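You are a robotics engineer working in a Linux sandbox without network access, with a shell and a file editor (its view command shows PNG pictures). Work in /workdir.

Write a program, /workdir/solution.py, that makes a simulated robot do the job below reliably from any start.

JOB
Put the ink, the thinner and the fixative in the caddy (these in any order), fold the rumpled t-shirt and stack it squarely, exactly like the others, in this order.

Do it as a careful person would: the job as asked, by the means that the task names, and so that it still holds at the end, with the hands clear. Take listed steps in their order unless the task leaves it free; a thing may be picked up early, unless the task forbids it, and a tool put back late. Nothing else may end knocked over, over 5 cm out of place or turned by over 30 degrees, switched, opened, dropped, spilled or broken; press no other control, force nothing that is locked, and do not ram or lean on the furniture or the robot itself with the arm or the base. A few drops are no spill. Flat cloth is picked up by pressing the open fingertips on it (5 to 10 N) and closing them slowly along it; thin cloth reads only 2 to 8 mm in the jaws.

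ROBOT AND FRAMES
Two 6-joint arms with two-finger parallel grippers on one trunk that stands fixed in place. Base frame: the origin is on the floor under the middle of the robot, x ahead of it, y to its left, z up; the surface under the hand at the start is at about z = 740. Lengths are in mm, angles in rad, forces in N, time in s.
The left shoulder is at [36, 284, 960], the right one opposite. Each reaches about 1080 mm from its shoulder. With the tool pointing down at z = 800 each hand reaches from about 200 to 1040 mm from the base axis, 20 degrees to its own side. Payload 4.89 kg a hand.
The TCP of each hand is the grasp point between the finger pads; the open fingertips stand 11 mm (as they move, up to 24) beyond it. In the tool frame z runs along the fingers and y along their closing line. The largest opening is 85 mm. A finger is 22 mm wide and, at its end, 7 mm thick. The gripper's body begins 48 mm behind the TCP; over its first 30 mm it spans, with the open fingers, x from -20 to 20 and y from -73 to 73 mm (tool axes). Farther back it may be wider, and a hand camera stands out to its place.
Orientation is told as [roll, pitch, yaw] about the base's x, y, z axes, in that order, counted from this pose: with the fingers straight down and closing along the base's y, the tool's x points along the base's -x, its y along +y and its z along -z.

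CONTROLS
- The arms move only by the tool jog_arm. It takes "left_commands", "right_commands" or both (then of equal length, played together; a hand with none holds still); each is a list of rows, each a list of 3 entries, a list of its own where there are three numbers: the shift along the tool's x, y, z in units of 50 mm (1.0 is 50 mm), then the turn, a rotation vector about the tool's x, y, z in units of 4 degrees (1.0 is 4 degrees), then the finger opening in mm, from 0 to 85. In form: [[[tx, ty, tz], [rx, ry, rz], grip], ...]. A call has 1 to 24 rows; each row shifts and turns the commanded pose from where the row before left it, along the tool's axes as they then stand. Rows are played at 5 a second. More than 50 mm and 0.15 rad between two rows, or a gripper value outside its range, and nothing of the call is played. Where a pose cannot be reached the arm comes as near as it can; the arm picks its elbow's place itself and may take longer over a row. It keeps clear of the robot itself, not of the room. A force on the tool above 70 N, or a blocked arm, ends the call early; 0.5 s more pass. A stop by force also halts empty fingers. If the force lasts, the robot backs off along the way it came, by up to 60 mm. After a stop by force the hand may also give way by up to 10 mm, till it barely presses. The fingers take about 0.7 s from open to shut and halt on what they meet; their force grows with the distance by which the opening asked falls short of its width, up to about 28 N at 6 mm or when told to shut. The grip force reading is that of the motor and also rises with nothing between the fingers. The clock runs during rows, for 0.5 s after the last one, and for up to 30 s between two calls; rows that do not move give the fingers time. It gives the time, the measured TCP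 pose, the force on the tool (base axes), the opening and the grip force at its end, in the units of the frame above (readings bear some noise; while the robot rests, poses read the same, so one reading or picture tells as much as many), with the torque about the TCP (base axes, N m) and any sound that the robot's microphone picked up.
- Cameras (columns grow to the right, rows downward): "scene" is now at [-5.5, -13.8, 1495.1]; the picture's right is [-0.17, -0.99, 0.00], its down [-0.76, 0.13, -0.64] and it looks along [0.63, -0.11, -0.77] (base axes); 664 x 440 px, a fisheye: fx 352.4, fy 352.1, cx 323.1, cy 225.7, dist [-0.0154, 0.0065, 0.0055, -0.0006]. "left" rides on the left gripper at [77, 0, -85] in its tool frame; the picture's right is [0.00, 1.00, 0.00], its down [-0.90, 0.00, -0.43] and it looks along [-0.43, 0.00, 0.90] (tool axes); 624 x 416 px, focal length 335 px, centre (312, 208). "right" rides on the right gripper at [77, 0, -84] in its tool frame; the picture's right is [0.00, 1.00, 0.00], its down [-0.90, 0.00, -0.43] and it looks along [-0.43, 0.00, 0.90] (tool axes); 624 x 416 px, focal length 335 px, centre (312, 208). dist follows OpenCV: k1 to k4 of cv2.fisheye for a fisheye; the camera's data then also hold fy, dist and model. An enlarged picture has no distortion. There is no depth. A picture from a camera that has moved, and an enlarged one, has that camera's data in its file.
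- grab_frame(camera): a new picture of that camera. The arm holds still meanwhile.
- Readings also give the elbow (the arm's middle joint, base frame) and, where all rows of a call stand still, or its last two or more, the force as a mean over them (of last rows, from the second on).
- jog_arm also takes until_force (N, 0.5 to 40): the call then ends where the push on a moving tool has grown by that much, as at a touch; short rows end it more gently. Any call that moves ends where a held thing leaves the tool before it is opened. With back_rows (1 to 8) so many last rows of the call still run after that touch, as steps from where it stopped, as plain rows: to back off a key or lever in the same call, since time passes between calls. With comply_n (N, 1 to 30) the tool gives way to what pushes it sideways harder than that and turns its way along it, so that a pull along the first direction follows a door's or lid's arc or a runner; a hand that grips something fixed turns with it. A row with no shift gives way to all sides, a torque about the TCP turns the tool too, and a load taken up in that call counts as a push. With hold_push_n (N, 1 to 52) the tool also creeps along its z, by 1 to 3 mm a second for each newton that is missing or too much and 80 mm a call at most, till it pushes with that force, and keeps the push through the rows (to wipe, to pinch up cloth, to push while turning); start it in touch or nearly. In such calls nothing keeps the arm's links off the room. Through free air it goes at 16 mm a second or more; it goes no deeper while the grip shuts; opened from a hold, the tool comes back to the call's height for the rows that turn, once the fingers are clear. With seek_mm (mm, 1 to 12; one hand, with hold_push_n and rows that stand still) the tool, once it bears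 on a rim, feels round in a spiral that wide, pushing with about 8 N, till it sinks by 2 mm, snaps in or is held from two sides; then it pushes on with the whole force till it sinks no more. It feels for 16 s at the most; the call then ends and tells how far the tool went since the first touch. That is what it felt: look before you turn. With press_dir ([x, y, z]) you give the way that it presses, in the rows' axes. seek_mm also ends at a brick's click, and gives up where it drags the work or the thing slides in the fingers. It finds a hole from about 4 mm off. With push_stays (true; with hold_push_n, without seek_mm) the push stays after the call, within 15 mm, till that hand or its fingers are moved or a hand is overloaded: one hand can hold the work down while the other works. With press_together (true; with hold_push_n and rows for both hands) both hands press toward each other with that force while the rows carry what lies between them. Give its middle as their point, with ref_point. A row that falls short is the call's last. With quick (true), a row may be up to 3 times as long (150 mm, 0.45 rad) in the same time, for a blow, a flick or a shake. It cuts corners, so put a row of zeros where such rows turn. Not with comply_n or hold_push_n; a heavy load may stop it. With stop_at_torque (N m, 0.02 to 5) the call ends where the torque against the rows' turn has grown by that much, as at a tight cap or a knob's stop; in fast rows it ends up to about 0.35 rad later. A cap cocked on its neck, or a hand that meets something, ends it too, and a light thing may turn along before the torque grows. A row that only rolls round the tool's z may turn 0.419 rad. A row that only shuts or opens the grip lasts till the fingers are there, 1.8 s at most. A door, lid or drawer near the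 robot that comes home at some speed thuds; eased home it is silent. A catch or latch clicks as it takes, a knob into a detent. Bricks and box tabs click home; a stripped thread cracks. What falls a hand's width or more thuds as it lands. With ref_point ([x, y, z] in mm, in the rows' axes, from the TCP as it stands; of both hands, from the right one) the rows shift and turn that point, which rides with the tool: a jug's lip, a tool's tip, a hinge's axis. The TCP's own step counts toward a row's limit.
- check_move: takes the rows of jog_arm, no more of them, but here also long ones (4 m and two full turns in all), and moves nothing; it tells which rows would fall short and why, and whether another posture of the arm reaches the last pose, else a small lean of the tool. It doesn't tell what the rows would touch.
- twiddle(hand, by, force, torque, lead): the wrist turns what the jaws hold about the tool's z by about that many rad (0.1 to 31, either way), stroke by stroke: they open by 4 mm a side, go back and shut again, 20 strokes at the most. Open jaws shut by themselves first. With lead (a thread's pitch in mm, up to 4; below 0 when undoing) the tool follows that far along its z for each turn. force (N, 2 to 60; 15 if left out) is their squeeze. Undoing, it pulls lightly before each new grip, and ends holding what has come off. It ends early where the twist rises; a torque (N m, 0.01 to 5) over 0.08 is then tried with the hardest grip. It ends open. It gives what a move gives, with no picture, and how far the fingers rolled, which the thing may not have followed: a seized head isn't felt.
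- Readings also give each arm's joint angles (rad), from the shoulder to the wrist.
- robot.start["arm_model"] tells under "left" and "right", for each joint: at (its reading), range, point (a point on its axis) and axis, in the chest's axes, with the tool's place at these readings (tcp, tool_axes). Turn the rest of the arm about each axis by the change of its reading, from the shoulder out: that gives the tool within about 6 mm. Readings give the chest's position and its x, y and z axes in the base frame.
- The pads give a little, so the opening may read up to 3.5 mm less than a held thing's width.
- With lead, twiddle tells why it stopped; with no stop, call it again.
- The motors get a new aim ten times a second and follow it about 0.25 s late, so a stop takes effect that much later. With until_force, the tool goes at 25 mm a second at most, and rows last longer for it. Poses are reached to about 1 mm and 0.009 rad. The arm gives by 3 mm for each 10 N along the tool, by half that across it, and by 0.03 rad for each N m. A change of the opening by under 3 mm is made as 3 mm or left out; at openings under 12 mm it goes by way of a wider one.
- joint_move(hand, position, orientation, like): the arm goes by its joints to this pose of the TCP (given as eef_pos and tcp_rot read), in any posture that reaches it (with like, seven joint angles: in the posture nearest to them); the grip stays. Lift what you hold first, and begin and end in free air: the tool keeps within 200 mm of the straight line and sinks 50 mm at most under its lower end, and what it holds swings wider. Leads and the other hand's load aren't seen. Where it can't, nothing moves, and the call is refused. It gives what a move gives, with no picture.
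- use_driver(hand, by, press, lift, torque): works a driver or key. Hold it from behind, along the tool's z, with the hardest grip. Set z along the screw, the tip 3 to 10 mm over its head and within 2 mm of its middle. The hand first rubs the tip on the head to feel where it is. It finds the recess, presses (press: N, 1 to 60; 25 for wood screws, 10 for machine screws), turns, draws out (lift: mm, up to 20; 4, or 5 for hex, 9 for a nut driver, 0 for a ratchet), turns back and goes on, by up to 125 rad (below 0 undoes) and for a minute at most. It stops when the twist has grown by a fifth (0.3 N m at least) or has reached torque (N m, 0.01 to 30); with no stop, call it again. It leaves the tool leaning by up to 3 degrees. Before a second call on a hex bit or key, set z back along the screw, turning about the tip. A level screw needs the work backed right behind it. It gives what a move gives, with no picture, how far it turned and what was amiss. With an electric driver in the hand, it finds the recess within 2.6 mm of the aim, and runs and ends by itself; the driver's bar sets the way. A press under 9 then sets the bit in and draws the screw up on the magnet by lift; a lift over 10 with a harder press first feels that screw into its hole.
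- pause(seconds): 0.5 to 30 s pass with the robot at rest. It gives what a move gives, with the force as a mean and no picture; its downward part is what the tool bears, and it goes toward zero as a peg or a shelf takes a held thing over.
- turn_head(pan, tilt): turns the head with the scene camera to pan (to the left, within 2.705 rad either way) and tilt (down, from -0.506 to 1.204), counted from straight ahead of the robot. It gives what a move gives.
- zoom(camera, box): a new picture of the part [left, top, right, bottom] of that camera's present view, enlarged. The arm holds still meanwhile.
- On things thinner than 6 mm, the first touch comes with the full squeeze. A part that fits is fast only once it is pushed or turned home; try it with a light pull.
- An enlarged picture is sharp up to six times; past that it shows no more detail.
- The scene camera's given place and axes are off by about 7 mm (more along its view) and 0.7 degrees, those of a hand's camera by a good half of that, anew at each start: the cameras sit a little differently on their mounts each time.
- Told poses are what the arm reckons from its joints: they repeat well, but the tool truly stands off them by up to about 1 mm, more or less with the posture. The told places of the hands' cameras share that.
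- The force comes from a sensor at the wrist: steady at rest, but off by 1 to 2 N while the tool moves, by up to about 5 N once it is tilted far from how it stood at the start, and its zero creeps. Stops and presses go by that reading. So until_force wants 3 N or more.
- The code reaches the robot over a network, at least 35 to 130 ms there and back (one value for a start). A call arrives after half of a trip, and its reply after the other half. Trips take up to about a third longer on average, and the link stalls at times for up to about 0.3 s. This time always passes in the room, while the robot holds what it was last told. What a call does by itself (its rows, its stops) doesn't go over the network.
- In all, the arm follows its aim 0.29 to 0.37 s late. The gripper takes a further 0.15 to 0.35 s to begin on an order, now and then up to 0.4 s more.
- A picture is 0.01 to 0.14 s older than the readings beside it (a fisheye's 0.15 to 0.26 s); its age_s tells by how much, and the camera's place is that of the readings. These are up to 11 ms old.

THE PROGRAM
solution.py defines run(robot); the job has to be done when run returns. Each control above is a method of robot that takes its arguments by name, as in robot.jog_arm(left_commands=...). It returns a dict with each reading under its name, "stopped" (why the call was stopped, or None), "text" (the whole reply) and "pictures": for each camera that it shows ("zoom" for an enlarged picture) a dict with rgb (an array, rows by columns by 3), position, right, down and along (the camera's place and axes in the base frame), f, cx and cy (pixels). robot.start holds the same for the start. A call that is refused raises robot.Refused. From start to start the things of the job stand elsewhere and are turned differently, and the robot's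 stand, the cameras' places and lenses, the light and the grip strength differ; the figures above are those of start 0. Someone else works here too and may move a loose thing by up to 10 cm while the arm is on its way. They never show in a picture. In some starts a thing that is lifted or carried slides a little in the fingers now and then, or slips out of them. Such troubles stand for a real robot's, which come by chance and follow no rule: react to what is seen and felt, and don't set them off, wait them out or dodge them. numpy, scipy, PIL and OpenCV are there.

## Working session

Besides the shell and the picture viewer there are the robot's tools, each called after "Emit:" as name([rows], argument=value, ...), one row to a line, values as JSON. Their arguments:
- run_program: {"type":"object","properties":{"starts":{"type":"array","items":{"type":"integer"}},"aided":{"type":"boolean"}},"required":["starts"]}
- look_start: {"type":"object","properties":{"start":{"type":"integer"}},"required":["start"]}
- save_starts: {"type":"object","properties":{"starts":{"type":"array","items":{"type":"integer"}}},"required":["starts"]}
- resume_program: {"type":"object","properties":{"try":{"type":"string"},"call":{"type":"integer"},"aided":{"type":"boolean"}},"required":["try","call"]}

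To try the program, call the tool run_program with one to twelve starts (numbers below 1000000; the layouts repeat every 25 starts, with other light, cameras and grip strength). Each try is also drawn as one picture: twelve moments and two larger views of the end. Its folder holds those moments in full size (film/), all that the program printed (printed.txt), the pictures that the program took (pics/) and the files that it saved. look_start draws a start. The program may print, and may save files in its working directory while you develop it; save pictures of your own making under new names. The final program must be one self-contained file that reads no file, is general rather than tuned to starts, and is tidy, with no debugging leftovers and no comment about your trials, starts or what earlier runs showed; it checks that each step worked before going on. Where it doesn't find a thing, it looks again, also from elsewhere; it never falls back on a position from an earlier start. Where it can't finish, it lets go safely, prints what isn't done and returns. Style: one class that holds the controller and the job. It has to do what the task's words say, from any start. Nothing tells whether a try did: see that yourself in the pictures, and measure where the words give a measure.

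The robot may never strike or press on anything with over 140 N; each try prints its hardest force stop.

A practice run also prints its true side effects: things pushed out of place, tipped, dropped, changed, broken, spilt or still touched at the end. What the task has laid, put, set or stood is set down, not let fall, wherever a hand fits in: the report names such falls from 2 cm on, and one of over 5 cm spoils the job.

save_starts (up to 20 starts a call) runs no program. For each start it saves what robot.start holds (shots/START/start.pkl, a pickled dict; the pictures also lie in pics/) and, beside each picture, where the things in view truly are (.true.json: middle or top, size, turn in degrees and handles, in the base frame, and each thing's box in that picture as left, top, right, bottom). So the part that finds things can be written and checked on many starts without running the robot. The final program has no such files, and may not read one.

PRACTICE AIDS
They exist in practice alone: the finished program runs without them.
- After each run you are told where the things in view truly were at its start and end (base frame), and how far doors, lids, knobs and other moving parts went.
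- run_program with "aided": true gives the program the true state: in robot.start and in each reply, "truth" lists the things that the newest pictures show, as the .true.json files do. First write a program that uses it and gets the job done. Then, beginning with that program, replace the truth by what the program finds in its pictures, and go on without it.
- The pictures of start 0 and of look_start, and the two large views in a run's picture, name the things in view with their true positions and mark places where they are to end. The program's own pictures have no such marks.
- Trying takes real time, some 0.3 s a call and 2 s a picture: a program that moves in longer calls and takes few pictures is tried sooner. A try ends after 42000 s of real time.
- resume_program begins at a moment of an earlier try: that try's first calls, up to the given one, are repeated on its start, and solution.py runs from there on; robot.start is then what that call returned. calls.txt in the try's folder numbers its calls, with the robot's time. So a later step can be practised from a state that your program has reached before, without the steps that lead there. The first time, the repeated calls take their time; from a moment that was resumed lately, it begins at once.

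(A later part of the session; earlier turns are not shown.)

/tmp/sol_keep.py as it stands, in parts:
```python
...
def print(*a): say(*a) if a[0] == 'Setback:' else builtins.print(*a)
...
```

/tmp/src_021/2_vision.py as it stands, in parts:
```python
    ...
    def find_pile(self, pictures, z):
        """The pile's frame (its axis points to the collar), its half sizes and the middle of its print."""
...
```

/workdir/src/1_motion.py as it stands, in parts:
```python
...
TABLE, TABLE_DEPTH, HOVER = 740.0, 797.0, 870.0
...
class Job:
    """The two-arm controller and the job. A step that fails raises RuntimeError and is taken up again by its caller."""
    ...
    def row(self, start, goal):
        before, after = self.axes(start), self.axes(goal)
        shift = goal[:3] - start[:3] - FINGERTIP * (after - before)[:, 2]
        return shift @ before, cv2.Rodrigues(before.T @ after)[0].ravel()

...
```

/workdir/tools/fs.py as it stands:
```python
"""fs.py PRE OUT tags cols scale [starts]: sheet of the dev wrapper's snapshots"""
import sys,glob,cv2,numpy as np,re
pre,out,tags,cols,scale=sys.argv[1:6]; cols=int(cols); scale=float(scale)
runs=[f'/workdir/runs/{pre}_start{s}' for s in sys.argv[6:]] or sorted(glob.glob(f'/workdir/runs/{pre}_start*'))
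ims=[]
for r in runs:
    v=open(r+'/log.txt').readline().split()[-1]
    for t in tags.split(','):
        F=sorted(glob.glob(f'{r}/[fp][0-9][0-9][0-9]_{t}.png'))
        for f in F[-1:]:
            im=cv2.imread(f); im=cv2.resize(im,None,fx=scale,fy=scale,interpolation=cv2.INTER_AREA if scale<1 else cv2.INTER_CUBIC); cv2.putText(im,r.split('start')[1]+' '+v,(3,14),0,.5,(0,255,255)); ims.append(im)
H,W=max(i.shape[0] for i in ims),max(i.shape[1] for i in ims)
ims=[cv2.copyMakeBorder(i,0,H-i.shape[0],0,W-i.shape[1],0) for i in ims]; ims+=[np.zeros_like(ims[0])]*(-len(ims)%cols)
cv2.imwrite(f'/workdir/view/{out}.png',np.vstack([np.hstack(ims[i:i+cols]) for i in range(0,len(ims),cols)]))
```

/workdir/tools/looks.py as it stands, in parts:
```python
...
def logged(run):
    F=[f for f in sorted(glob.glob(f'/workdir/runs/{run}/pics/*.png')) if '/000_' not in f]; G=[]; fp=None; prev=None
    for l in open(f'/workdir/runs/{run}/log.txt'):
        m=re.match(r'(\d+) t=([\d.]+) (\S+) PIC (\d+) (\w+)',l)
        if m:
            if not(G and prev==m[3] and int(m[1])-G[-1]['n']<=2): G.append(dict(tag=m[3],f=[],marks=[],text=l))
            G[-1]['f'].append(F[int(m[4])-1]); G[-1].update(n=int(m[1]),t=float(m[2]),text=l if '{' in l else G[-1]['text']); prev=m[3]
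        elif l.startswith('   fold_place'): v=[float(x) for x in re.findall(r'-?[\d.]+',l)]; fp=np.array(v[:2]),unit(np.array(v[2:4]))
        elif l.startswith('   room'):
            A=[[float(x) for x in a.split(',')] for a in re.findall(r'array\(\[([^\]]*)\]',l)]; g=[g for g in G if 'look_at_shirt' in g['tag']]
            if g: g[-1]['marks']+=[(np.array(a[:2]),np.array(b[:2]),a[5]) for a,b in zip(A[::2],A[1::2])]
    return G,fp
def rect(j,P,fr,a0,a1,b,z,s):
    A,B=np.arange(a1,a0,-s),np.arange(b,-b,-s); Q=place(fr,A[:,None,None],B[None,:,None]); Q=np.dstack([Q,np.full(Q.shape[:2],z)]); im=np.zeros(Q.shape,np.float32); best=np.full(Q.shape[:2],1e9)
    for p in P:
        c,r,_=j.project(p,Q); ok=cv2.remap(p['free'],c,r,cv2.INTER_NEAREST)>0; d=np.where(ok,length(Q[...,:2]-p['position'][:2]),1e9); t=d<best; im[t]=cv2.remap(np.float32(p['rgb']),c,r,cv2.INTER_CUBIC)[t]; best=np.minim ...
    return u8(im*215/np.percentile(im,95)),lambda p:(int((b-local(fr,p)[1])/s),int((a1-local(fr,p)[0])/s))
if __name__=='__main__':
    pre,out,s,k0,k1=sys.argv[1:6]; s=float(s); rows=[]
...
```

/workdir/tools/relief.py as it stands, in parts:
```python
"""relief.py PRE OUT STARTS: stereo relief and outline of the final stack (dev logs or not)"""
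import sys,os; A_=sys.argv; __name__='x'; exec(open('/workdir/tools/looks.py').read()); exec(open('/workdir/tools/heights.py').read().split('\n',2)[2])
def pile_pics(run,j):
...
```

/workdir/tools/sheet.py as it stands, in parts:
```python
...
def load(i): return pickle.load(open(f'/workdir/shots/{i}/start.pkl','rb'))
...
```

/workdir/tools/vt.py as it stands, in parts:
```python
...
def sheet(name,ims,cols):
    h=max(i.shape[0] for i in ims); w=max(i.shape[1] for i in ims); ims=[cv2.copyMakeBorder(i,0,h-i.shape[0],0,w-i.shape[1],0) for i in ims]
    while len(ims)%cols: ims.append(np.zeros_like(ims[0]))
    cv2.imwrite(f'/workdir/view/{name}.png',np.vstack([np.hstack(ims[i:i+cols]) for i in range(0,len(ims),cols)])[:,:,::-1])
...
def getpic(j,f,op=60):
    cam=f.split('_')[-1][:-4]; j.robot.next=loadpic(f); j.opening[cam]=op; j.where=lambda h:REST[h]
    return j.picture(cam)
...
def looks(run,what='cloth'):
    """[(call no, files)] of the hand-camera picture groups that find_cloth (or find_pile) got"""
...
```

View /workdir/view/a.png

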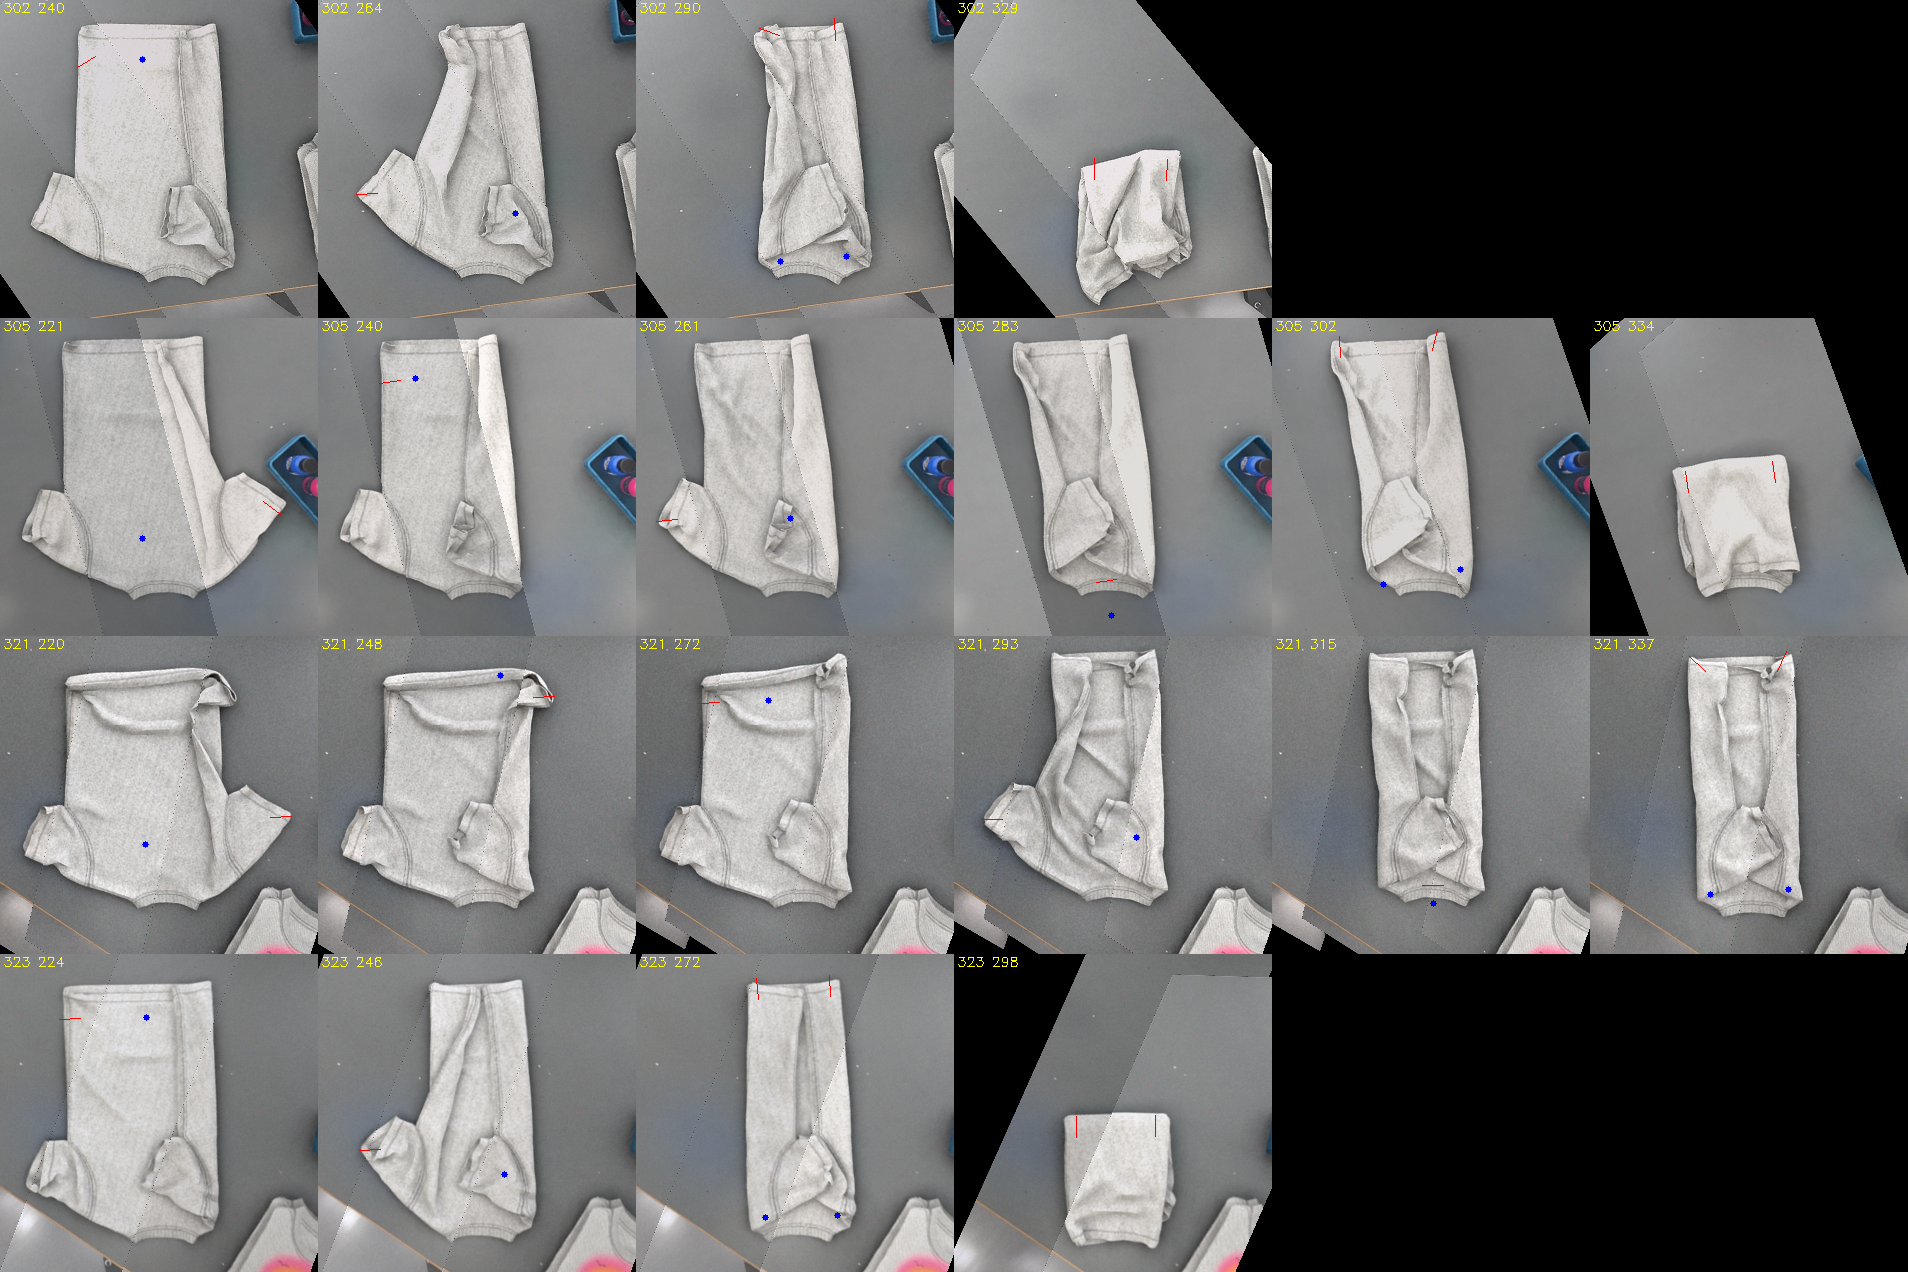

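View /workdir/view/b.png

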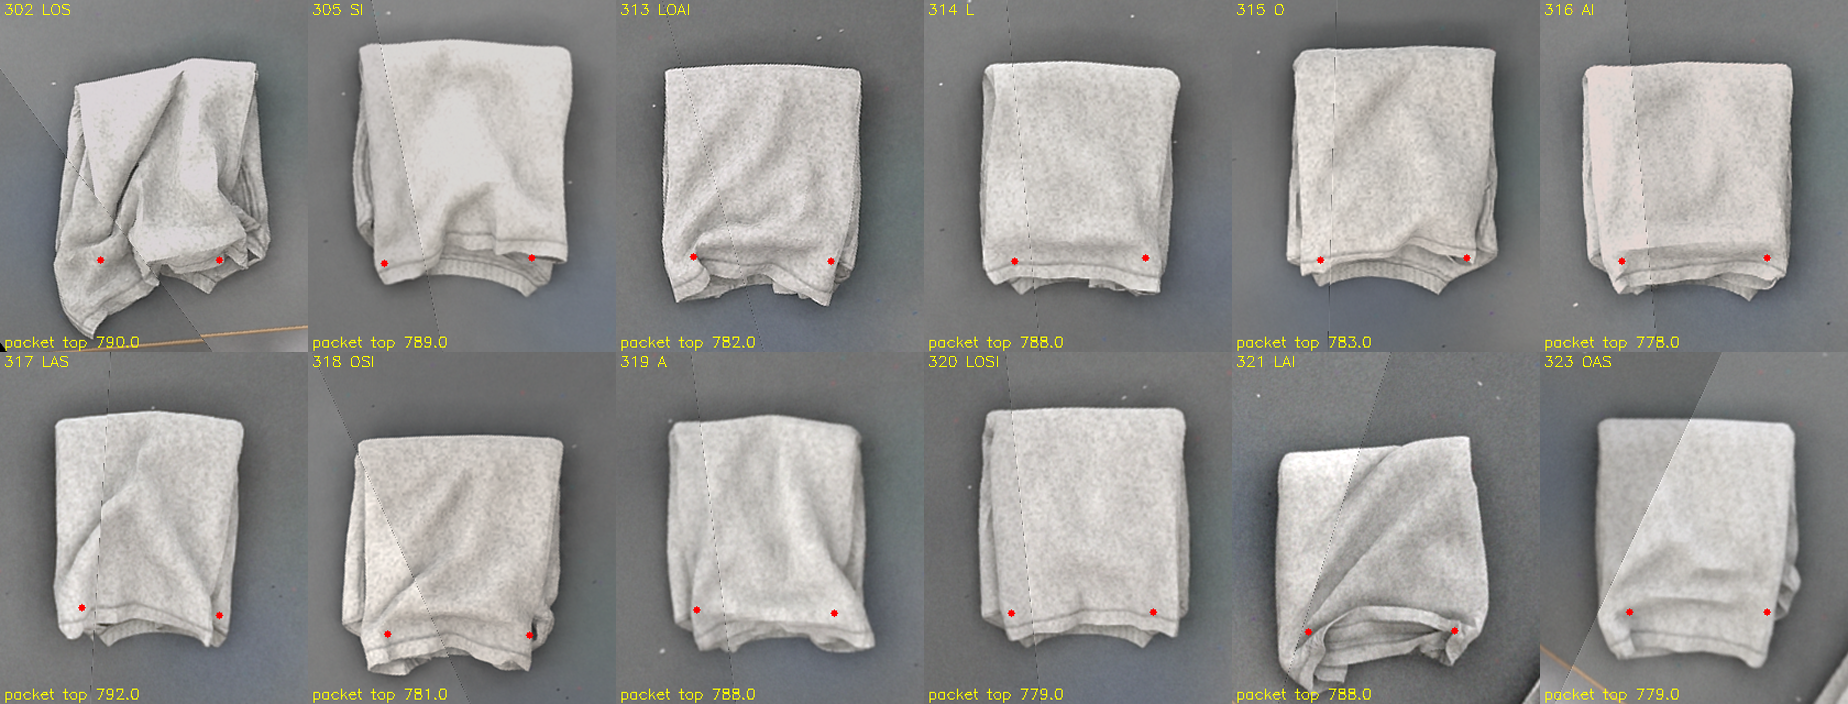

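```bash
cd /workdir; for s in 305 321; do echo "== $s"; grep -h "fold_place" runs/022_start$s/log.txt; grep -h "draw_closer" runs/022_start$s/log.txt | grep -v "travel\|look_at\|survey" | cut -c1-230; done; echo; grep -h "fold_place" runs/022_start302/log.txt runs/021_start277/log.txt; awk '/fold_sides/{f=1} f' runs/022_start305/log.txt | grep -v "travel\|PIC" | head -32 | sed 's/array//g; s/fold_sides.fold_side.//' | cut -c1-200; awk '/fold_sides/{f=1} f' runs/022_start302/log.txt | grep -v "travel\|PIC" | head -40 | sed 's/array//g; s/fold_sides.fold_side.//' | cut -c1-220
```

```text
== 305
   fold_place (([396., 462.]), ([ 1. , -0.3]))
149 t=290.2 r=1304 fold_hem/draw_closer n3  | l [440 459 752   0   0  -9] F[ 0.  -0.3  0.8] w36.0 g0   
150 t=292.5 r=1315 fold_hem/draw_closer n8  | l [440 459 746   0   0  -9] F[ 0.1 -0.6  0.6] w36.0 g0   
151 t=294.3 r=1322 fold_hem/draw_closer n5  | l [382 468 739   0   0  -8] F[ 1.2 -0.7  3.2] w36.0 g0   
== 321
   fold_place (([592., 112.]), ([ 1. , -0.2]))
177 t=323.7 r=1659 fold_hem/draw_closer n3  | l [656  96 753   0   0  -9] F[-0.1  0.   0.4] w36.4 g0   
178 t=326.0 r=1676 fold_hem/draw_closer n8  | l [656  96 741   0   0  -9] F[-1.5  0.4  5.8] w36.9 g0   
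179 t=327.3 r=1690 fold_hem/draw_closer n3  | l [627 101 741   0   0  -9] F[ 2.1 -0.2  2.8] w36.4 g0   

   fold_place (([690., 364.]), ([ 0.6, -0.8]))
   fold_place (([620., 252.]), ([ 0.9, -0.3]))
97 t=200.9 r=907 turn_singly/grasp/pinch n4  | l [737 215 741   0   0 -14] F[ 0.5 -0.2  1.7] w36.0 g0   
98 t=206.7 r=952 turn_singly/grasp/pinch n1  | l [738 215 742   1   0 -14] F[-0.5  0.3  4.6] w3.2 g14   
99 t=207.6 r=960 turn_singly/grasp/pinch n1  | l [737 215 751   1   0 -14] F[-0.2 -0.3 -0.1] w3.2 g14   
   widths None {'left': 3.2}
100 t=209.9 r=982 turn_singly/turn_over/carry n8  | l [763 317 763  -9 -34 -14] F[-0.1 -0.9  0.3] w3.2 g14   
101 t=211.4 r=994 turn_singly/turn_over/let_go n1  | l [763 317 763  -9 -34 -14] F[ 0.2 -0.6  0.7] w32.5 g0   
102 t=212.8 r=1003 turn_singly/turn_over/let_go n3  | l [782 391 870  -9 -34 -14] F[-0.3 -0.6  0. ] w32.5 g0   
   room 25 {'left': (([501., 229., 740.,  -0.,  -0., -54.,   0.]), ([514., 456., 763.,  -2., -35., -54.,   0.]))}
110 t=225.7 r=1017 turn_singly/grasp/pinch n4  | l [500 229 741   0   0 -54] F[ 1.  -0.2  1.9] w36.5 g1   
111 t=227.2 r=1033 turn_singly/grasp/pinch n1  | l [500 230 742   0   0 -54] F[1.8 0.  5.2] w3.2 g41   
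112 t=228.2 r=1045 turn_singly/grasp/pinch n1  | l [500 230 752   0   0 -54] F[ 0.2 -0.5 -0.1] w2.9 g42   
   widths None {'left': 2.9}
113 t=231.6 r=1086 turn_singly/turn_over/carry n13  | l [514 455 764  -2 -35 -55] F[ 0.1 -0.6  0.4] w2.9 g42   
114 t=232.9 r=1097 turn_singly/turn_over/let_go n1  | l [514 455 764  -2 -35 -55] F[ 0.1 -0.5  0.6] w31.9 g0   
115 t=234.3 r=1108 turn_singly/turn_over/let_go n3  | l [519 529 870  -2 -34 -54] F[0.2 0.  0.2] w31.9 g0   
   collar_lane 2.0
   collar_lane 0.0
   room 49 {'left': (([804., 493., 740.,   0.,   0.,  -9.,   0.]), ([797., 450., 763.,   6.,  35.,  -9.,   0.]))}
123 t=246.6 r=1122 turn_singly/grasp/pinch n4  | l [804 493 741   0   0 -10] F[ 0.1 -0.2  2.6] w36.0 g0   
124 t=248.4 r=1136 turn_singly/grasp/pinch n1  | l [804 493 742   0   0 -10] F[-0.4 -0.7  5. ] w2.0 g42   
125 t=249.3 r=1143 turn_singly/grasp/pinch n1  | l [804 494 752   0   0 -10] F[-0.4 -0.5  0. ] w2.0 g42   
   widths None {'left': 2.0}
126 t=251.6 r=1165 turn_singly/turn_over/carry n8  | l [797 450 763   6  35 -10] F[ 0.3 -1.   0.4] w2.0 g42   
127 t=252.9 r=1174 turn_singly/turn_over/let_go n1  | l [797 450 763   6  35 -10] F[ 0.2 -0.9  0.3] w31.9 g0   
128 t=254.3 r=1182 turn_singly/turn_over/let_go n3  | l [785 376 870   6  35 -10] F[ 0.5 -0.7  0.4] w31.9 g0   
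   room 49 {'left': (([598., 628., 740.,   0.,   0.,  -9.,   0.]), ([541., 427., 763.,  10.,  34.,  -9.,   0.]))}
136 t=267.2 r=1196 turn_singly/grasp/pinch n4  | l [599 628 742   0   0  -9] F[-1.8 -0.2  7.4] w36.0 g1   
137 t=268.7 r=1212 turn_singly/grasp/pinch n1  | l [599 628 743   0   0  -9] F[-0.6 -2.   5.7] w2.9 g42   
138 t=270.6 r=1232 turn_singly/grasp/pinch n1  | l [599 629 752   0   0  -9] F[-0.7 -0.4  0.4] w2.9 g42   
   widths None {'left': 2.9}
139 t=273.5 r=1267 turn_singly/turn_over/carry n11  | l [541 427 763   9  34  -9] F[ 0.3 -0.5  0.2] w2.9 g42   
140 t=274.9 r=1281 turn_singly/turn_over/let_go n1  | l [540 427 763   9  34  -9] F[ 0.2 -0.8  0.1] w31.9 g0   
112 t=224.6 r=1047 grasp/pinch n4  | l [612 133 741   0   0 -50] F[-1.9  0.4  6.4] w36.3 g0 | r [825 -74 741   0   0 130] F[-0.1  0.3  0.7] w36.3 g0   
113 t=226.1 r=1066 grasp/pinch n1  | l [613 133 742   0   0 -50] F[0.8 0.4 6.2] w3.1 g24 | r [825 -74 742   0   0 130] F[0.  0.8 2.9] w3.1 g25   
114 t=226.9 r=1078 grasp/pinch n1  | l [612 133 752   0   0 -50] F[-0.1  0.1 -0.6] w3.1 g25 | r [825 -74 752   0   0 130] F[-0.1  0.5  0. ] w3.1 g24   
   widths None {'left': 3.1, 'right': 3.1}
115 t=229.8 r=1111 turn_over/carry n10  | l [735 236 763 -27 -22 -62] F[-0.3 -0.2 -1.2] w3.1 g25 | r [901 -11 764  12 -10 118] F[-0.9 -0.4  0.1] w3.1 g25   
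116 t=231.2 r=1123 turn_over/let_go n1  | l [735 235 763 -27 -22 -62] F[-0.4 -0.1 -1. ] w49.9 g0 | r [901 -11 763  12 -10 117] F[-0.8 -0.3  0.2] w49.9 g0   
117 t=232.6 r=1131 turn_over/let_go n3  | l [792 283 870 -27 -22 -62] F[-0.2  0.2 -1.1] w49.9 g0 | r [878   8 870  12 -10 118] F[-0.9  0.4 -0.5] w49.9 g0   
   collar_lane 2.0
   collar_lane 0.0
   room 52 {'left': (([1020.,  130.,  740.,    0.,    0.,  -21.,    0.]), ([946.,  70., 763.,  27.,  22., -21.,   0.]))}
125 t=248.6 r=1145 turn_singly/grasp/pinch n4  | l [1020  129  746   22   -3  -21] F[0.6 0.2 3.2] w35.9 g0   
126 t=251.0 r=1168 turn_singly/grasp/pinch n1  | l [1020  130  746   21   -3  -21] F[-0.5 -0.1  2.7] w3.1 g25   
127 t=251.9 r=1176 turn_singly/grasp/pinch n1  | l [1019  130  756   21   -3  -21] F[-0.3  0.1 -0.7] w3.1 g25   
   widths None {'left': 3.1}
128 t=254.6 r=1204 turn_singly/turn_over/carry n6  | l [946  70 762  27  22 -21] F[-0.7  0.4  0.3] w2.7 g25   
129 t=256.2 r=1219 turn_singly/turn_over/let_go n1  | l [946  70 763  27  22 -21] F[-0.7  0.4  0.1] w49.9 g0   
130 t=257.5 r=1226 turn_singly/turn_over/let_go n3  | l [888  23 869  27  22 -21] F[-0.5  0.4 -0.5] w49.9 g0   
   room 49 {'left': (([935., 348., 740.,   0.,   0., -51.,   0.]), ([713., 223., 763.,  30.,  17., -51.,   0.]))}
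138 t=269.2 r=1240 turn_singly/grasp/pinch n4  | l [935 348 741   0   0 -51] F[-0.5  0.1  1.8] w35.9 g0   
139 t=274.9 r=1300 turn_singly/grasp/pinch n1  | l [935 348 742   0   0 -51] F[-1.  -0.1  4.4] w4.7 g3   
140 t=275.9 r=1312 turn_singly/grasp/pinch n1  | l [935 347 752   0   0 -51] F[-0.4 -0.2 -0.4] w4.7 g3   
   widths None {'left': 4.7}
141 t=279.4 r=1346 turn_singly/turn_over/carry n14  | l [714 223 762  31  17 -51] F[-0.3 -0.4  0.5] w3.1 g25   
142 t=281.0 r=1363 turn_singly/turn_over/let_go n1  | l [714 223 762  31  17 -51] F[-0.1 -0.2  0.8] w49.9 g0   
143 t=282.4 r=1372 turn_singly/turn_over/let_go n3  | l [648 185 869  31  17 -51] F[-0.2 -0.4 -0.1] w49.9 g0   
   collar_lane 10.0
   demand the strip is not as wide as the pile 17 24
   demand the sides aren't folded straight 99 121.0
   collar_lane 16.0
   demand the collar is off the middle 16 22
   end_corners [[433.9  50.1] [431.8 -61.5]]
   end_corners [[433.9  50.1] [431.8 -61.5]]
   room 34 {'left': (([986.,  41., 740., -23., -19., -71.,   0.]), ([737., 342., 769., -23., -19., -70.,   0.])), 'right': (([ 899.,  -29.,  740.,   23.,   19., -141.,    0.]), ([ 652.,  269.,  769.,   23.,   19., -140.,
152 t=305.3 r=1405 fold_hem/grasp/pinch n4  | l [986  41 756  13 -28 -71] F[ 0.5  0.4 -1.2] w35.9 g0 | r [ 899  -29  755   23   19 -141] F[-0.6  0.3  0.7] w35.9 g0 gap54  
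153 t=307.2 r=1424 fold_hem/grasp/pinch n6  | l [989  36 749  12 -28 -72] F[-1.1  1.7  4.4] w36.3 g0 | r [ 903  -26  747   23   19 -141] F[-1.3 -0.6  2.2] w35.9 g0 gap48  
154 t=312.8 r=1514 fold_hem/grasp/pinch n1  | l [990  34 749  13 -28 -71] F[-2.6  0.   8.1] w4.3 g6 | r [ 904  -25  748   23   19 -141] F[-2.7 -0.2  7.4] w2.3 g25 gap46  
155 t=313.7 r=1526 fold_hem/grasp/pinch n1  | l [990  34 755  14 -28 -71] F[ 0.2 -0.1 -1.6] w3.1 g3 | r [ 904  -25  755   23   19 -141] F[-0.5  0.5  0.1] w2.3 g24 gap45  
   widths hem {'left': 3.1, 'right': 2.3}
158 t=318.1 r=1582 fold_hem/carry n18  | l [735 341 769 -23 -19 -70] F[ 0.2 -0.3 -0.9] w3.1 g3 | r [ 653  271  768   23   19 -127] F[-0.5 -0.2  0.2] w2.3 g25   
161 t=319.9 r=1610 fold_hem/let_go n1  | l [735 340 769 -23 -19 -70] F[ 0.  -0.3 -0.6] w49.9 g0 | r [ 653  271  768   23   19 -127] F[-0.7  0.2  0.3] w49.5 g0   
```

```bash
cd /workdir; python3 tools/looks.py 022 a 0.8 1 3 305
```

```text
(no output)
```

View /workdir/view/a.png

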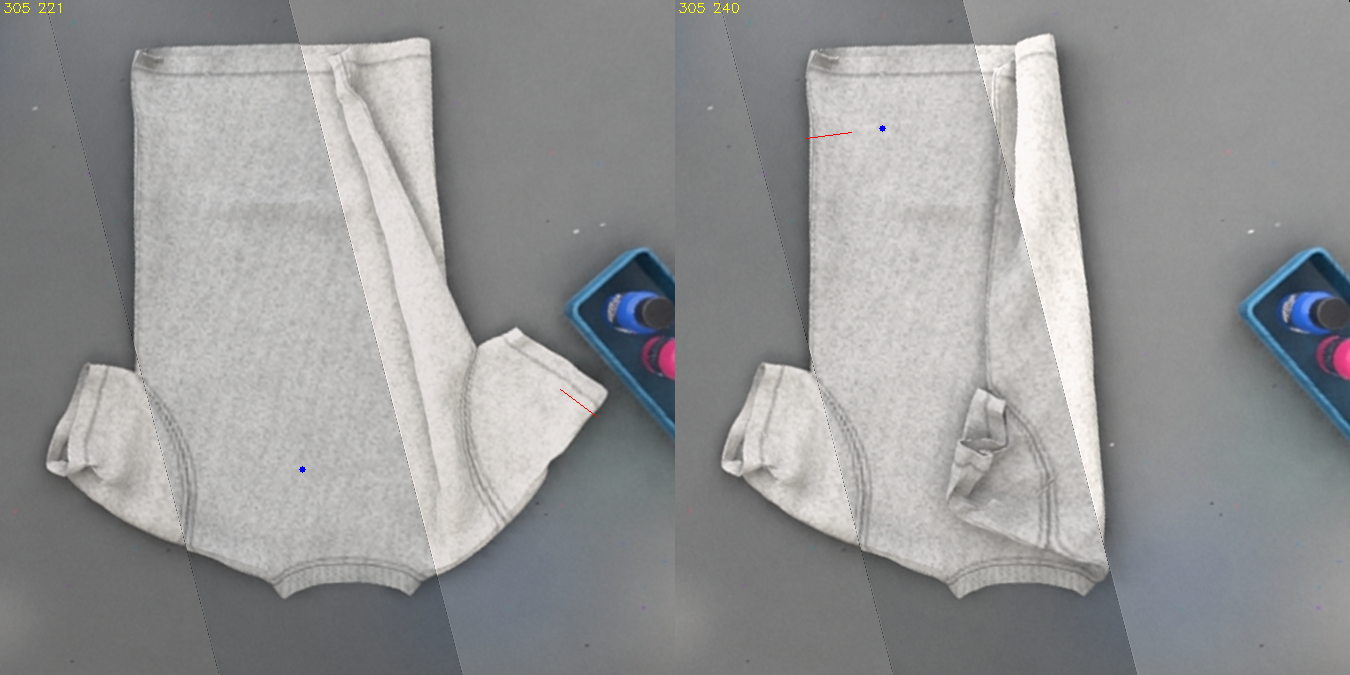

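```bash
cd /workdir; for s in 302 321 323 313 320; do echo "== $s"; awk '/   packet/{f=1} f' runs/022_start$s/log.txt | grep -v "travel\|PIC\|stack_fault\|measure\|bottle\|pinch " | sed 's/array//g; s/ F\[[^]]*\]//g; s/ r=[0-9]*//' | cut -c1-190; done; python3 tools/fs.py 022 a stack_pinched,stack_held,stack_open 3 0.5 302 321 323 313 320
```

```text
== 302
   packet 263.198417073973 [([-52.9,  89.9]), ([-100.8,   91.6]), ([-91.9,  88.9])]
   end_corners [[212.6  60.4] [237.1 -62. ]]
   room 21 {'left': (([ 836.,  221.,  740.,  -14.,  -11., -144.,    0.]), ([ 495.,  136.,  808.,  -12.,  -13., -133.,    0.])), 'right': (([737., 148., 740.,  14.,  11.,  36.,   0.]), ([412.
   widths stack {'left': 5.1, 'right': 8.2}
183 t=356.6 stack/carry n18  | l [ 689  -40 1052  -12  -13 -133] w4.7 g25 | r [ 604 -130 1052   12   13   47] w8.2 g22   
184 t=361.0 stack/lay_squarely/carry n14  | l [ 494  134  806  -12  -13 -133] w4.7 g25 | r [411  45 809  12  14  48] w8.2 g22   
   collar_offset None
186 t=362.7 stack/lay_squarely/landing/carry n3  | l [ 495  134  806  -27  -29 -133] w4.7 g25 | r [411  45 808  27  30  48] w8.2 g22   
   collar_offset ((-25.81263315556796), (4.631398844018554))
188 t=364.4 stack/lay_squarely/landing/carry n3  | l [ 495  134  807  -12  -14 -132] w4.7 g25 | r [412  45 810  12  14  48] w8.2 g21   
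189 t=369.8 stack/lay_squarely/carry n24  | l [ 566   70  860  -12  -13 -133] w4.7 g24 | r [483 -19 860  12  13  47] w7.4 g21   
190 t=371.4 stack/lay_squarely/carry n4  | l [ 514  119  807  -12  -13 -133] w4.7 g25 | r [431  28 808  12  13  47] w8.2 g22   
   collar_offset None
192 t=373.1 stack/lay_squarely/landing/carry n3  | l [ 513  118  808  -27  -30 -132] w4.7 g25 | r [431  28 808  27  29  47] w8.2 g21   
   collar_offset ((1.7545674012854882), (4.7417552655421495))
194 t=375.5 stack/lay_squarely/landing/carry n3  | l [ 514  119  807  -12  -13 -133] w4.7 g24 | r [432  28 807  13  13  48] w8.2 g21   
195 t=377.0 stack/roll_fingers/carry n4  | l [ 514  119  807   10  -34 -133] w4.3 g24 | r [431  28 807  34  -7  48] w7.0 g20   
198 t=378.5 stack/let_go n1  | l [ 514  119  807   10  -34 -133] w44.5 g0 | r [431  28 807  34  -7  48] w44.5 g0   
201 t=379.7 stack/let_go n2  | l [ 501  162  870   10  -34 -133] w44.5 g0 | r [388  37 869  34  -7  48] w44.5 g0   
== 321
   packet 233.1672959052435 [([-82.2,  97.1]), ([-100.4,   97.3]), ([-94.3,  92.5])]
   end_corners [[199.6  67.6] [206.3 -66.9]]
   room 60 {'left': (([797., 150., 740.,  -2., -18., -97.,   0.]), ([ 493.,   11.,  808.,  -12.,  -13., -134.,    0.])), 'right': (([781.,  16., 740.,   2.,  18.,  83.,   0.]), ([399., -86.,
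   widths stack {'left': 8.0, 'right': 8.0}
221 t=399.2 stack/carry n15  | l [ 672 -159 1037  -11  -14 -133] w7.6 g28 | r [ 577 -256 1037   13   13   46] w7.6 g30   
222 t=402.5 stack/lay_squarely/carry n13  | l [ 494   11  808  -13  -13 -134] w7.6 g27 | r [400 -85 809  13  13  46] w7.6 g30   
   collar_offset ((-7.031118921159176), (25.785623625075928))
224 t=408.4 stack/lay_squarely/carry n24  | l [ 512  -22  825  -12  -13 -138] w7.6 g27 | r [ 412 -111  824   12   13   42] w7.6 g30   
225 t=409.5 stack/lay_squarely/carry n2  | l [ 495   -4  808  -12  -13 -138] w7.6 g28 | r [395 -93 808  12  13  42] w7.6 g30   
   collar_offset ((-0.4551662279095048), (7.6595585426009))
227 t=411.4 stack/roll_fingers/carry n4  | l [ 496   -3  807    9  -33 -138] w7.6 g27 | r [396 -93 808  34  -8  42] w7.6 g29   
230 t=413.0 stack/let_go n1  | l [ 495   -4  808    9  -33 -138] w44.8 g0 | r [396 -93 808  34  -7  42] w44.4 g0   
233 t=414.2 stack/let_go n2  | l [ 484   38  869    9  -34 -138] w44.8 g0 | r [354 -83 870  34  -8  42] w44.4 g0   
== 323
   packet 231.35391385423705 [([-75. ,  88.1]), ([-95.2,  92.2]), ([-92.,  92.])]
   end_corners [[209.1  67. ] [208.  -67.3]]
   room 50 {'left': (([ 712.,   78.,  740.,   -3.,  -18., -100.,    0.]), ([ 415.,  -45.,  808.,  -13.,  -13., -135.,    0.])), 'right': (([688., -54., 740.,   3.,  18.,  80.,   0.]), ([ 320
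   widths stack {'left': 8.1, 'right': 7.1}
181 t=325.1 stack/carry n15  | l [ 589 -221 1035  -13  -13 -135] w8.1 g35 | r [ 494 -314 1036   13   13   45] w7.1 g22   
182 t=328.4 stack/lay_squarely/carry n13  | l [ 416  -44  808  -13  -13 -135] w8.1 g35 | r [ 320 -141  808   12   12   45] w7.1 g22   
   collar_offset ((-40.539556487238656), (66.62260051359578))
184 t=334.4 stack/lay_squarely/carry n24  | l [ 467 -120  842  -12  -13 -141] w8.1 g35 | r [ 363 -205  842   13   13   39] w7.1 g22   
185 t=335.8 stack/lay_squarely/carry n3  | l [ 437  -82  808  -13  -13 -141] w8.1 g35 | r [ 332 -167  808   13   13   39] w7.1 g22   
   collar_offset None
187 t=337.6 stack/lay_squarely/landing/carry n3  | l [ 437  -83  808  -28  -28 -140] w8.1 g35 | r [ 334 -167  808   13   18   39] w7.1 g22   
   collar_offset None
189 t=339.3 stack/lay_squarely/landing/carry n3  | l [ 437  -82  809  -13  -13 -141] w7.6 g35 | r [ 332 -168  808   13   13   39] w7.1 g22   
190 t=340.8 stack/roll_fingers/carry n4  | l [ 437  -82  808    9  -34 -141] w7.6 g34 | r [ 332 -167  808   34   -8   40] w7.1 g22   
193 t=342.5 stack/let_go n1  | l [ 436  -82  808    9  -34 -141] w44.4 g0 | r [ 331 -167  807   34   -9   40] w44.4 g0   
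196 t=343.8 stack/let_go n2  | l [ 425  -39  869    9  -34 -141] w44.4 g0 | r [ 289 -157  870   34   -9   40] w43.9 g0   
== 313
   packet 223.37058930738664 [([-82.4,  96. ]), ([-88.5,  95.6]), ([-90.7,  91.3])]
   end_corners [[191.9  66.9] [188.1 -67.2]]
   room 60 {'left': (([ 614.,  418.,  740.,   -6.,  -17., -110.,    0.]), ([354.,  86., 808.,  -3., -18., -99.,   0.])), 'right': (([569., 291., 740.,   6.,  17.,  70.,   0.]), ([333., -46.,
   widths stack {'left': 7.3, 'right': 8.4}
169 t=335.2 stack/carry n17  | l [ 582   51 1024   -2  -18  -99] w7.3 g34 | r [ 563  -82 1023    3   18   81] w7.9 g35   
170 t=339.4 stack/lay_squarely/carry n13  | l [353  86 810  -3 -18 -99] w7.3 g35 | r [334 -46 808   3  18  81] w7.9 g35   
   collar_offset ((-19.380320774557003), (12.002212850653391))
172 t=345.4 stack/lay_squarely/carry n24  | l [397  79 824  -3 -18 -99] w7.3 g35 | r [376 -53 825   3  18  81] w7.9 g35   
173 t=346.5 stack/lay_squarely/carry n2  | l [372  83 808  -3 -18 -99] w7.3 g35 | r [352 -49 808   3  18  81] w7.9 g36   
   collar_offset ((-1.7719115891587496), (10.038757713204298))
175 t=348.6 stack/roll_fingers/carry n4  | l [372  84 807  27 -22 -99] w7.3 g35 | r [351 -49 808  32  13  81] w7.9 g34   
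178 t=350.4 stack/let_go n1  | l [372  84 807  27 -23 -99] w44.0 g0 | r [352 -50 808  32  13  81] w44.0 g0   
181 t=352.6 stack/let_go n2  | l [340 112 870  27 -23 -99] w44.0 g0 | r [312 -65 870  32  13  81] w44.0 g0   
== 320
   packet 225.1914034875017 [([-101.7,   90.8]), ([-100.7,   94.8]), ([-93.5,  93.8])]
   end_corners [[189.3  69.8] [195.7 -69.5]]
   room 60 {'left': (([ 703.,  198.,  740.,   -9.,  -15., -121.,    0.]), ([ 394., -137.,  808.,   -0.,  -18.,  -91.,    0.])), 'right': (([631.,  79., 740.,   9.,  15.,  59.,   0.]), ([ 392
   widths stack {'left': 7.6, 'right': 8.4}
168 t=299.6 stack/carry n19  | l [ 631 -141 1027    0  -18  -91] w7.6 g12 | r [ 628 -280 1026    0   18   89] w7.9 g16   
169 t=303.8 stack/lay_squarely/carry n13  | l [ 394 -138  808    0  -18  -91] w7.6 g12 | r [ 391 -278  808    0   18   89] w7.9 g16   
   collar_offset ((16.461050053987663), (-0.5944468435265162))
171 t=305.1 stack/lay_squarely/carry n1  | l [ 378 -136  808    0  -18  -91] w7.6 g12 | r [ 375 -275  808    0   18   89] w7.9 g16   
   collar_offset ((-1.0562077169879167), (1.2855561916847549))
173 t=307.2 stack/roll_fingers/carry n4  | l [ 377 -136  807   30  -19  -91] w7.6 g12 | r [ 375 -276  808   13   12   89] w7.9 g16   
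176 t=308.9 stack/let_go n1  | l [ 377 -137  807   30  -19  -91] w44.4 g0 | r [ 375 -276  808   13   12   89] w43.9 g0   
179 t=310.1 stack/let_go n2  | l [ 341 -113  870   30  -19  -91] w44.4 g0 | r [ 360 -289  870   13   12   89] w43.9 g0   
```

```bash
cd /workdir; for r in runs/021_start* runs/022_start*; do echo -n "${r#runs/} $(head -1 $r/log.txt | cut -d' ' -f2-) "; grep "   packet" $r/log.txt | awk '{printf "len %.0f ", $2}'; grep "collar_offset" $r/log.txt | python3 -c "
import sys,re
print([tuple(round(float(x)) for x in re.findall(r'-?\d+\.?\d*',l)) for l in sys.stdin])"; done
```

```text
021_start275 0 BY len 228 [(-5, -5)]
021_start276 1 BZ len 234 [(11, 20), (0, 3)]
021_start277 2 AX len 232 [(), (-9, 4), (5, 22), (), (1, 18)]
021_start278 3 BX len 221 [(-10, -24), (1, 0)]
021_start279 4 BZ len 216 [(6, 3)]
021_start281 6 CY len 229 [(13, -18), (-3, -2)]
021_start283 8 CZ len 226 [(4, 23), (-4, -2)]
021_start284 9 AY len 223 [(13, 0), (-1, 0)]
021_start286 11 CZ len 241 [(21, -1), (-2, -1)]
021_start287 12 AZ len 213 [(4, -2)]
021_start296 21 AZ len 236 [(), (15, 17), (-7, -8)]
021_start298 23 CX len 226 [(), (18, -5), (), (0, -6)]
022_start302 2 LOS len 263 [(), (-26, 5), (), (2, 5)]
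022_start305 5 SI len 236 [(20, -13), (-2, -13)]
022_start313 13 LOAI len 223 [(-19, 12), (-2, 10)]
022_start314 14 L len 219 [(0, 0)]
022_start315 15 O len 230 [(6, 11)]
022_start316 16 AI len 220 [(6, 15), (0, 0)]
022_start317 17 LAS len 220 [(15, -21), (2, -5)]
022_start318 18 OSI len 223 [(-16, 20), (2, 1)]
022_start319 19 A len 220 [(-19, -20), (1, -5)]
022_start320 20 LOSI len 225 [(16, -1), (-1, 1)]
022_start321 21 LAI len 233 [(-7, 26), (0, 8)]
022_start323 23 OAS len 231 [(-41, 67), (), ()]
```

View /workdir/view/a.png

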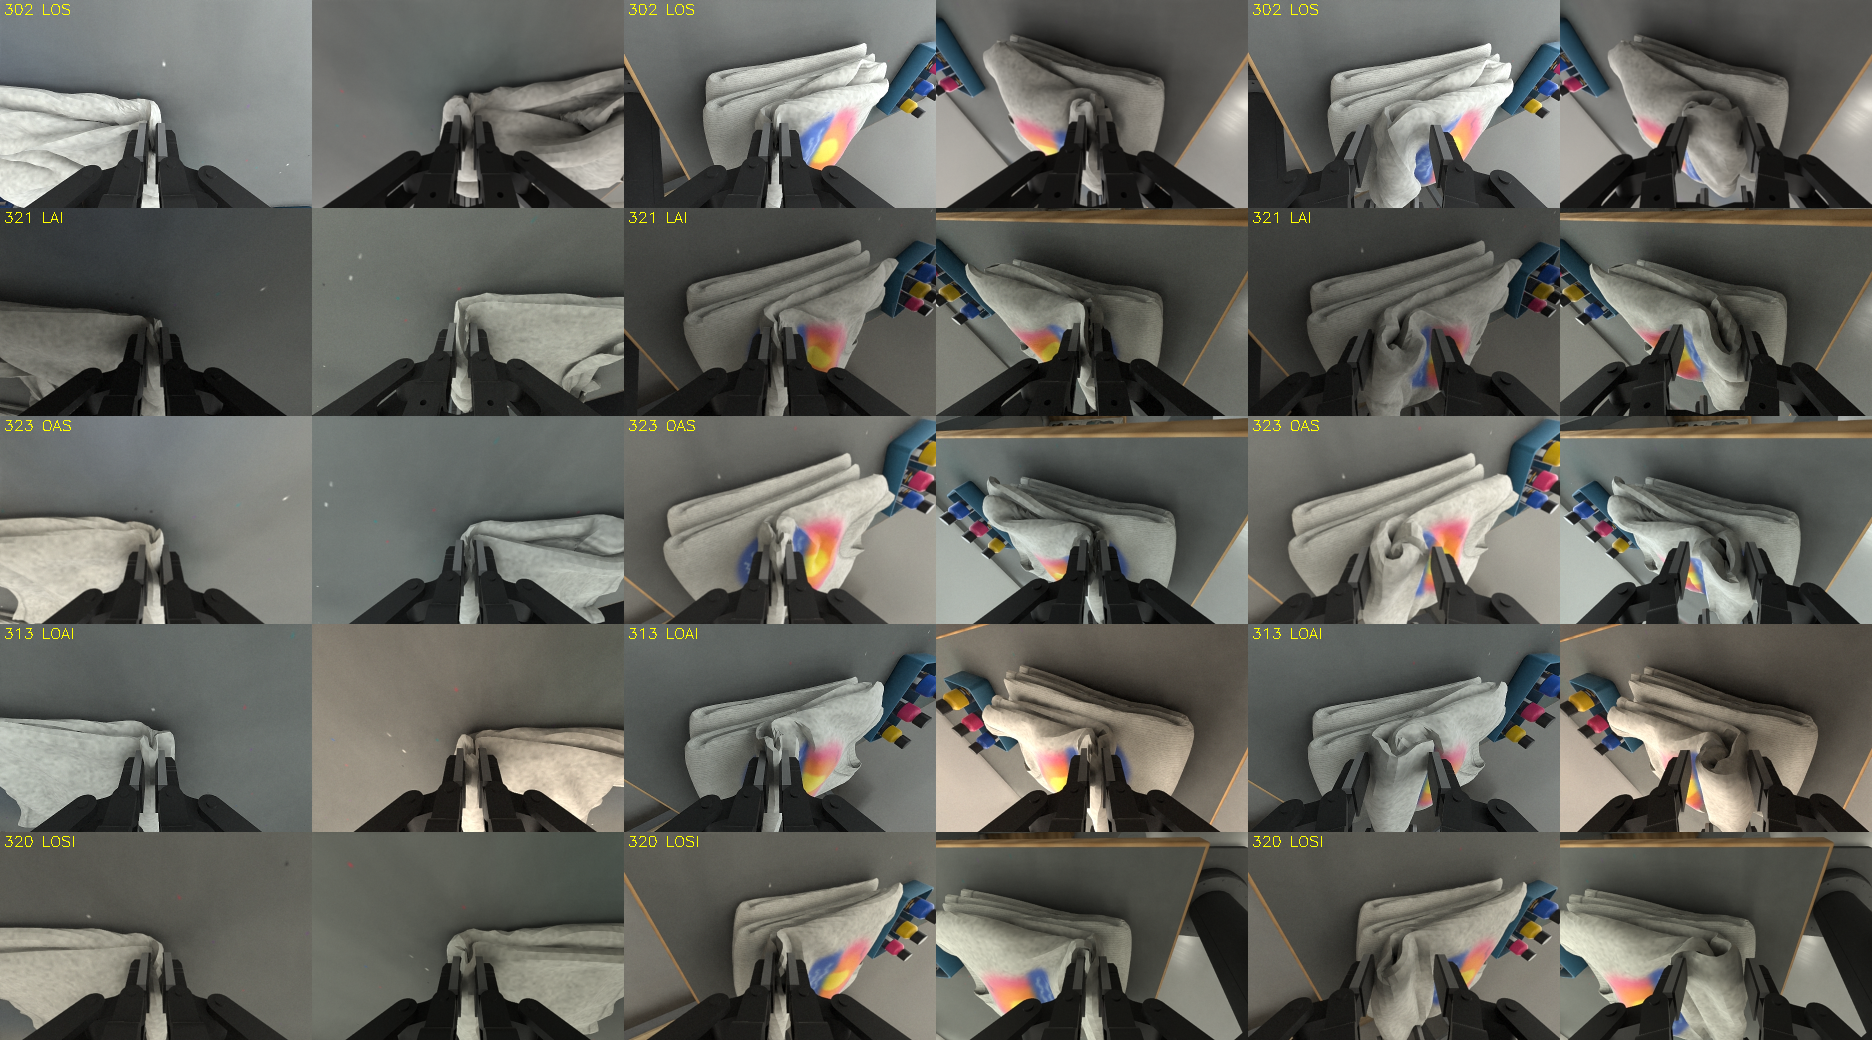

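```bash
cd /workdir; cat > /tmp/land.py <<'EOF'
import sys,re; sys.argv=['x']+sys.argv[1:]
exec(open('/workdir/tools/looks.py').read().split("if __name__")[0])
ims=[]
for run in sys.argv[1:]:
    j=Job(R(load(int(run.split('start')[1])%25))); F=[f for f in sorted(glob.glob(f'/workdir/runs/{run}/pics/*.png')) if '/000_' not in f]; row=[]
    for l in open(f'/workdir/runs/{run}/log.txt'):
        m=re.match(r'(\d+) t=([\d.]+) (\S+) PIC (\d+) (\w+)',l)
        if m and m[5]=='scene' and m[3].startswith('stack') and ('landing' in m[3] or not row): row.append(F[int(m[4])-1])
    P=[getpic(j,f) for f in row]
    for p in P: p['free'][:]=1
    pile=j.find_pile([P[0]],TABLE+41)
    for p in (P+[None]*5)[:5]:
        if p is None: ims.append(ims[-1]*0); continue
        im,_=rect(j,[p],pile[0],-170,190,170,TABLE+(41 if p is P[0] else 65),1.0); cv2.putText(im,run[-3:],(3,12),0,.45,(255,255,0)); ims.append(im)
sheet('a',ims,5)
EOF
python3 /tmp/land.py 022_start323 022_start321 022_start313 022_start315
```

```text
(no output)
```

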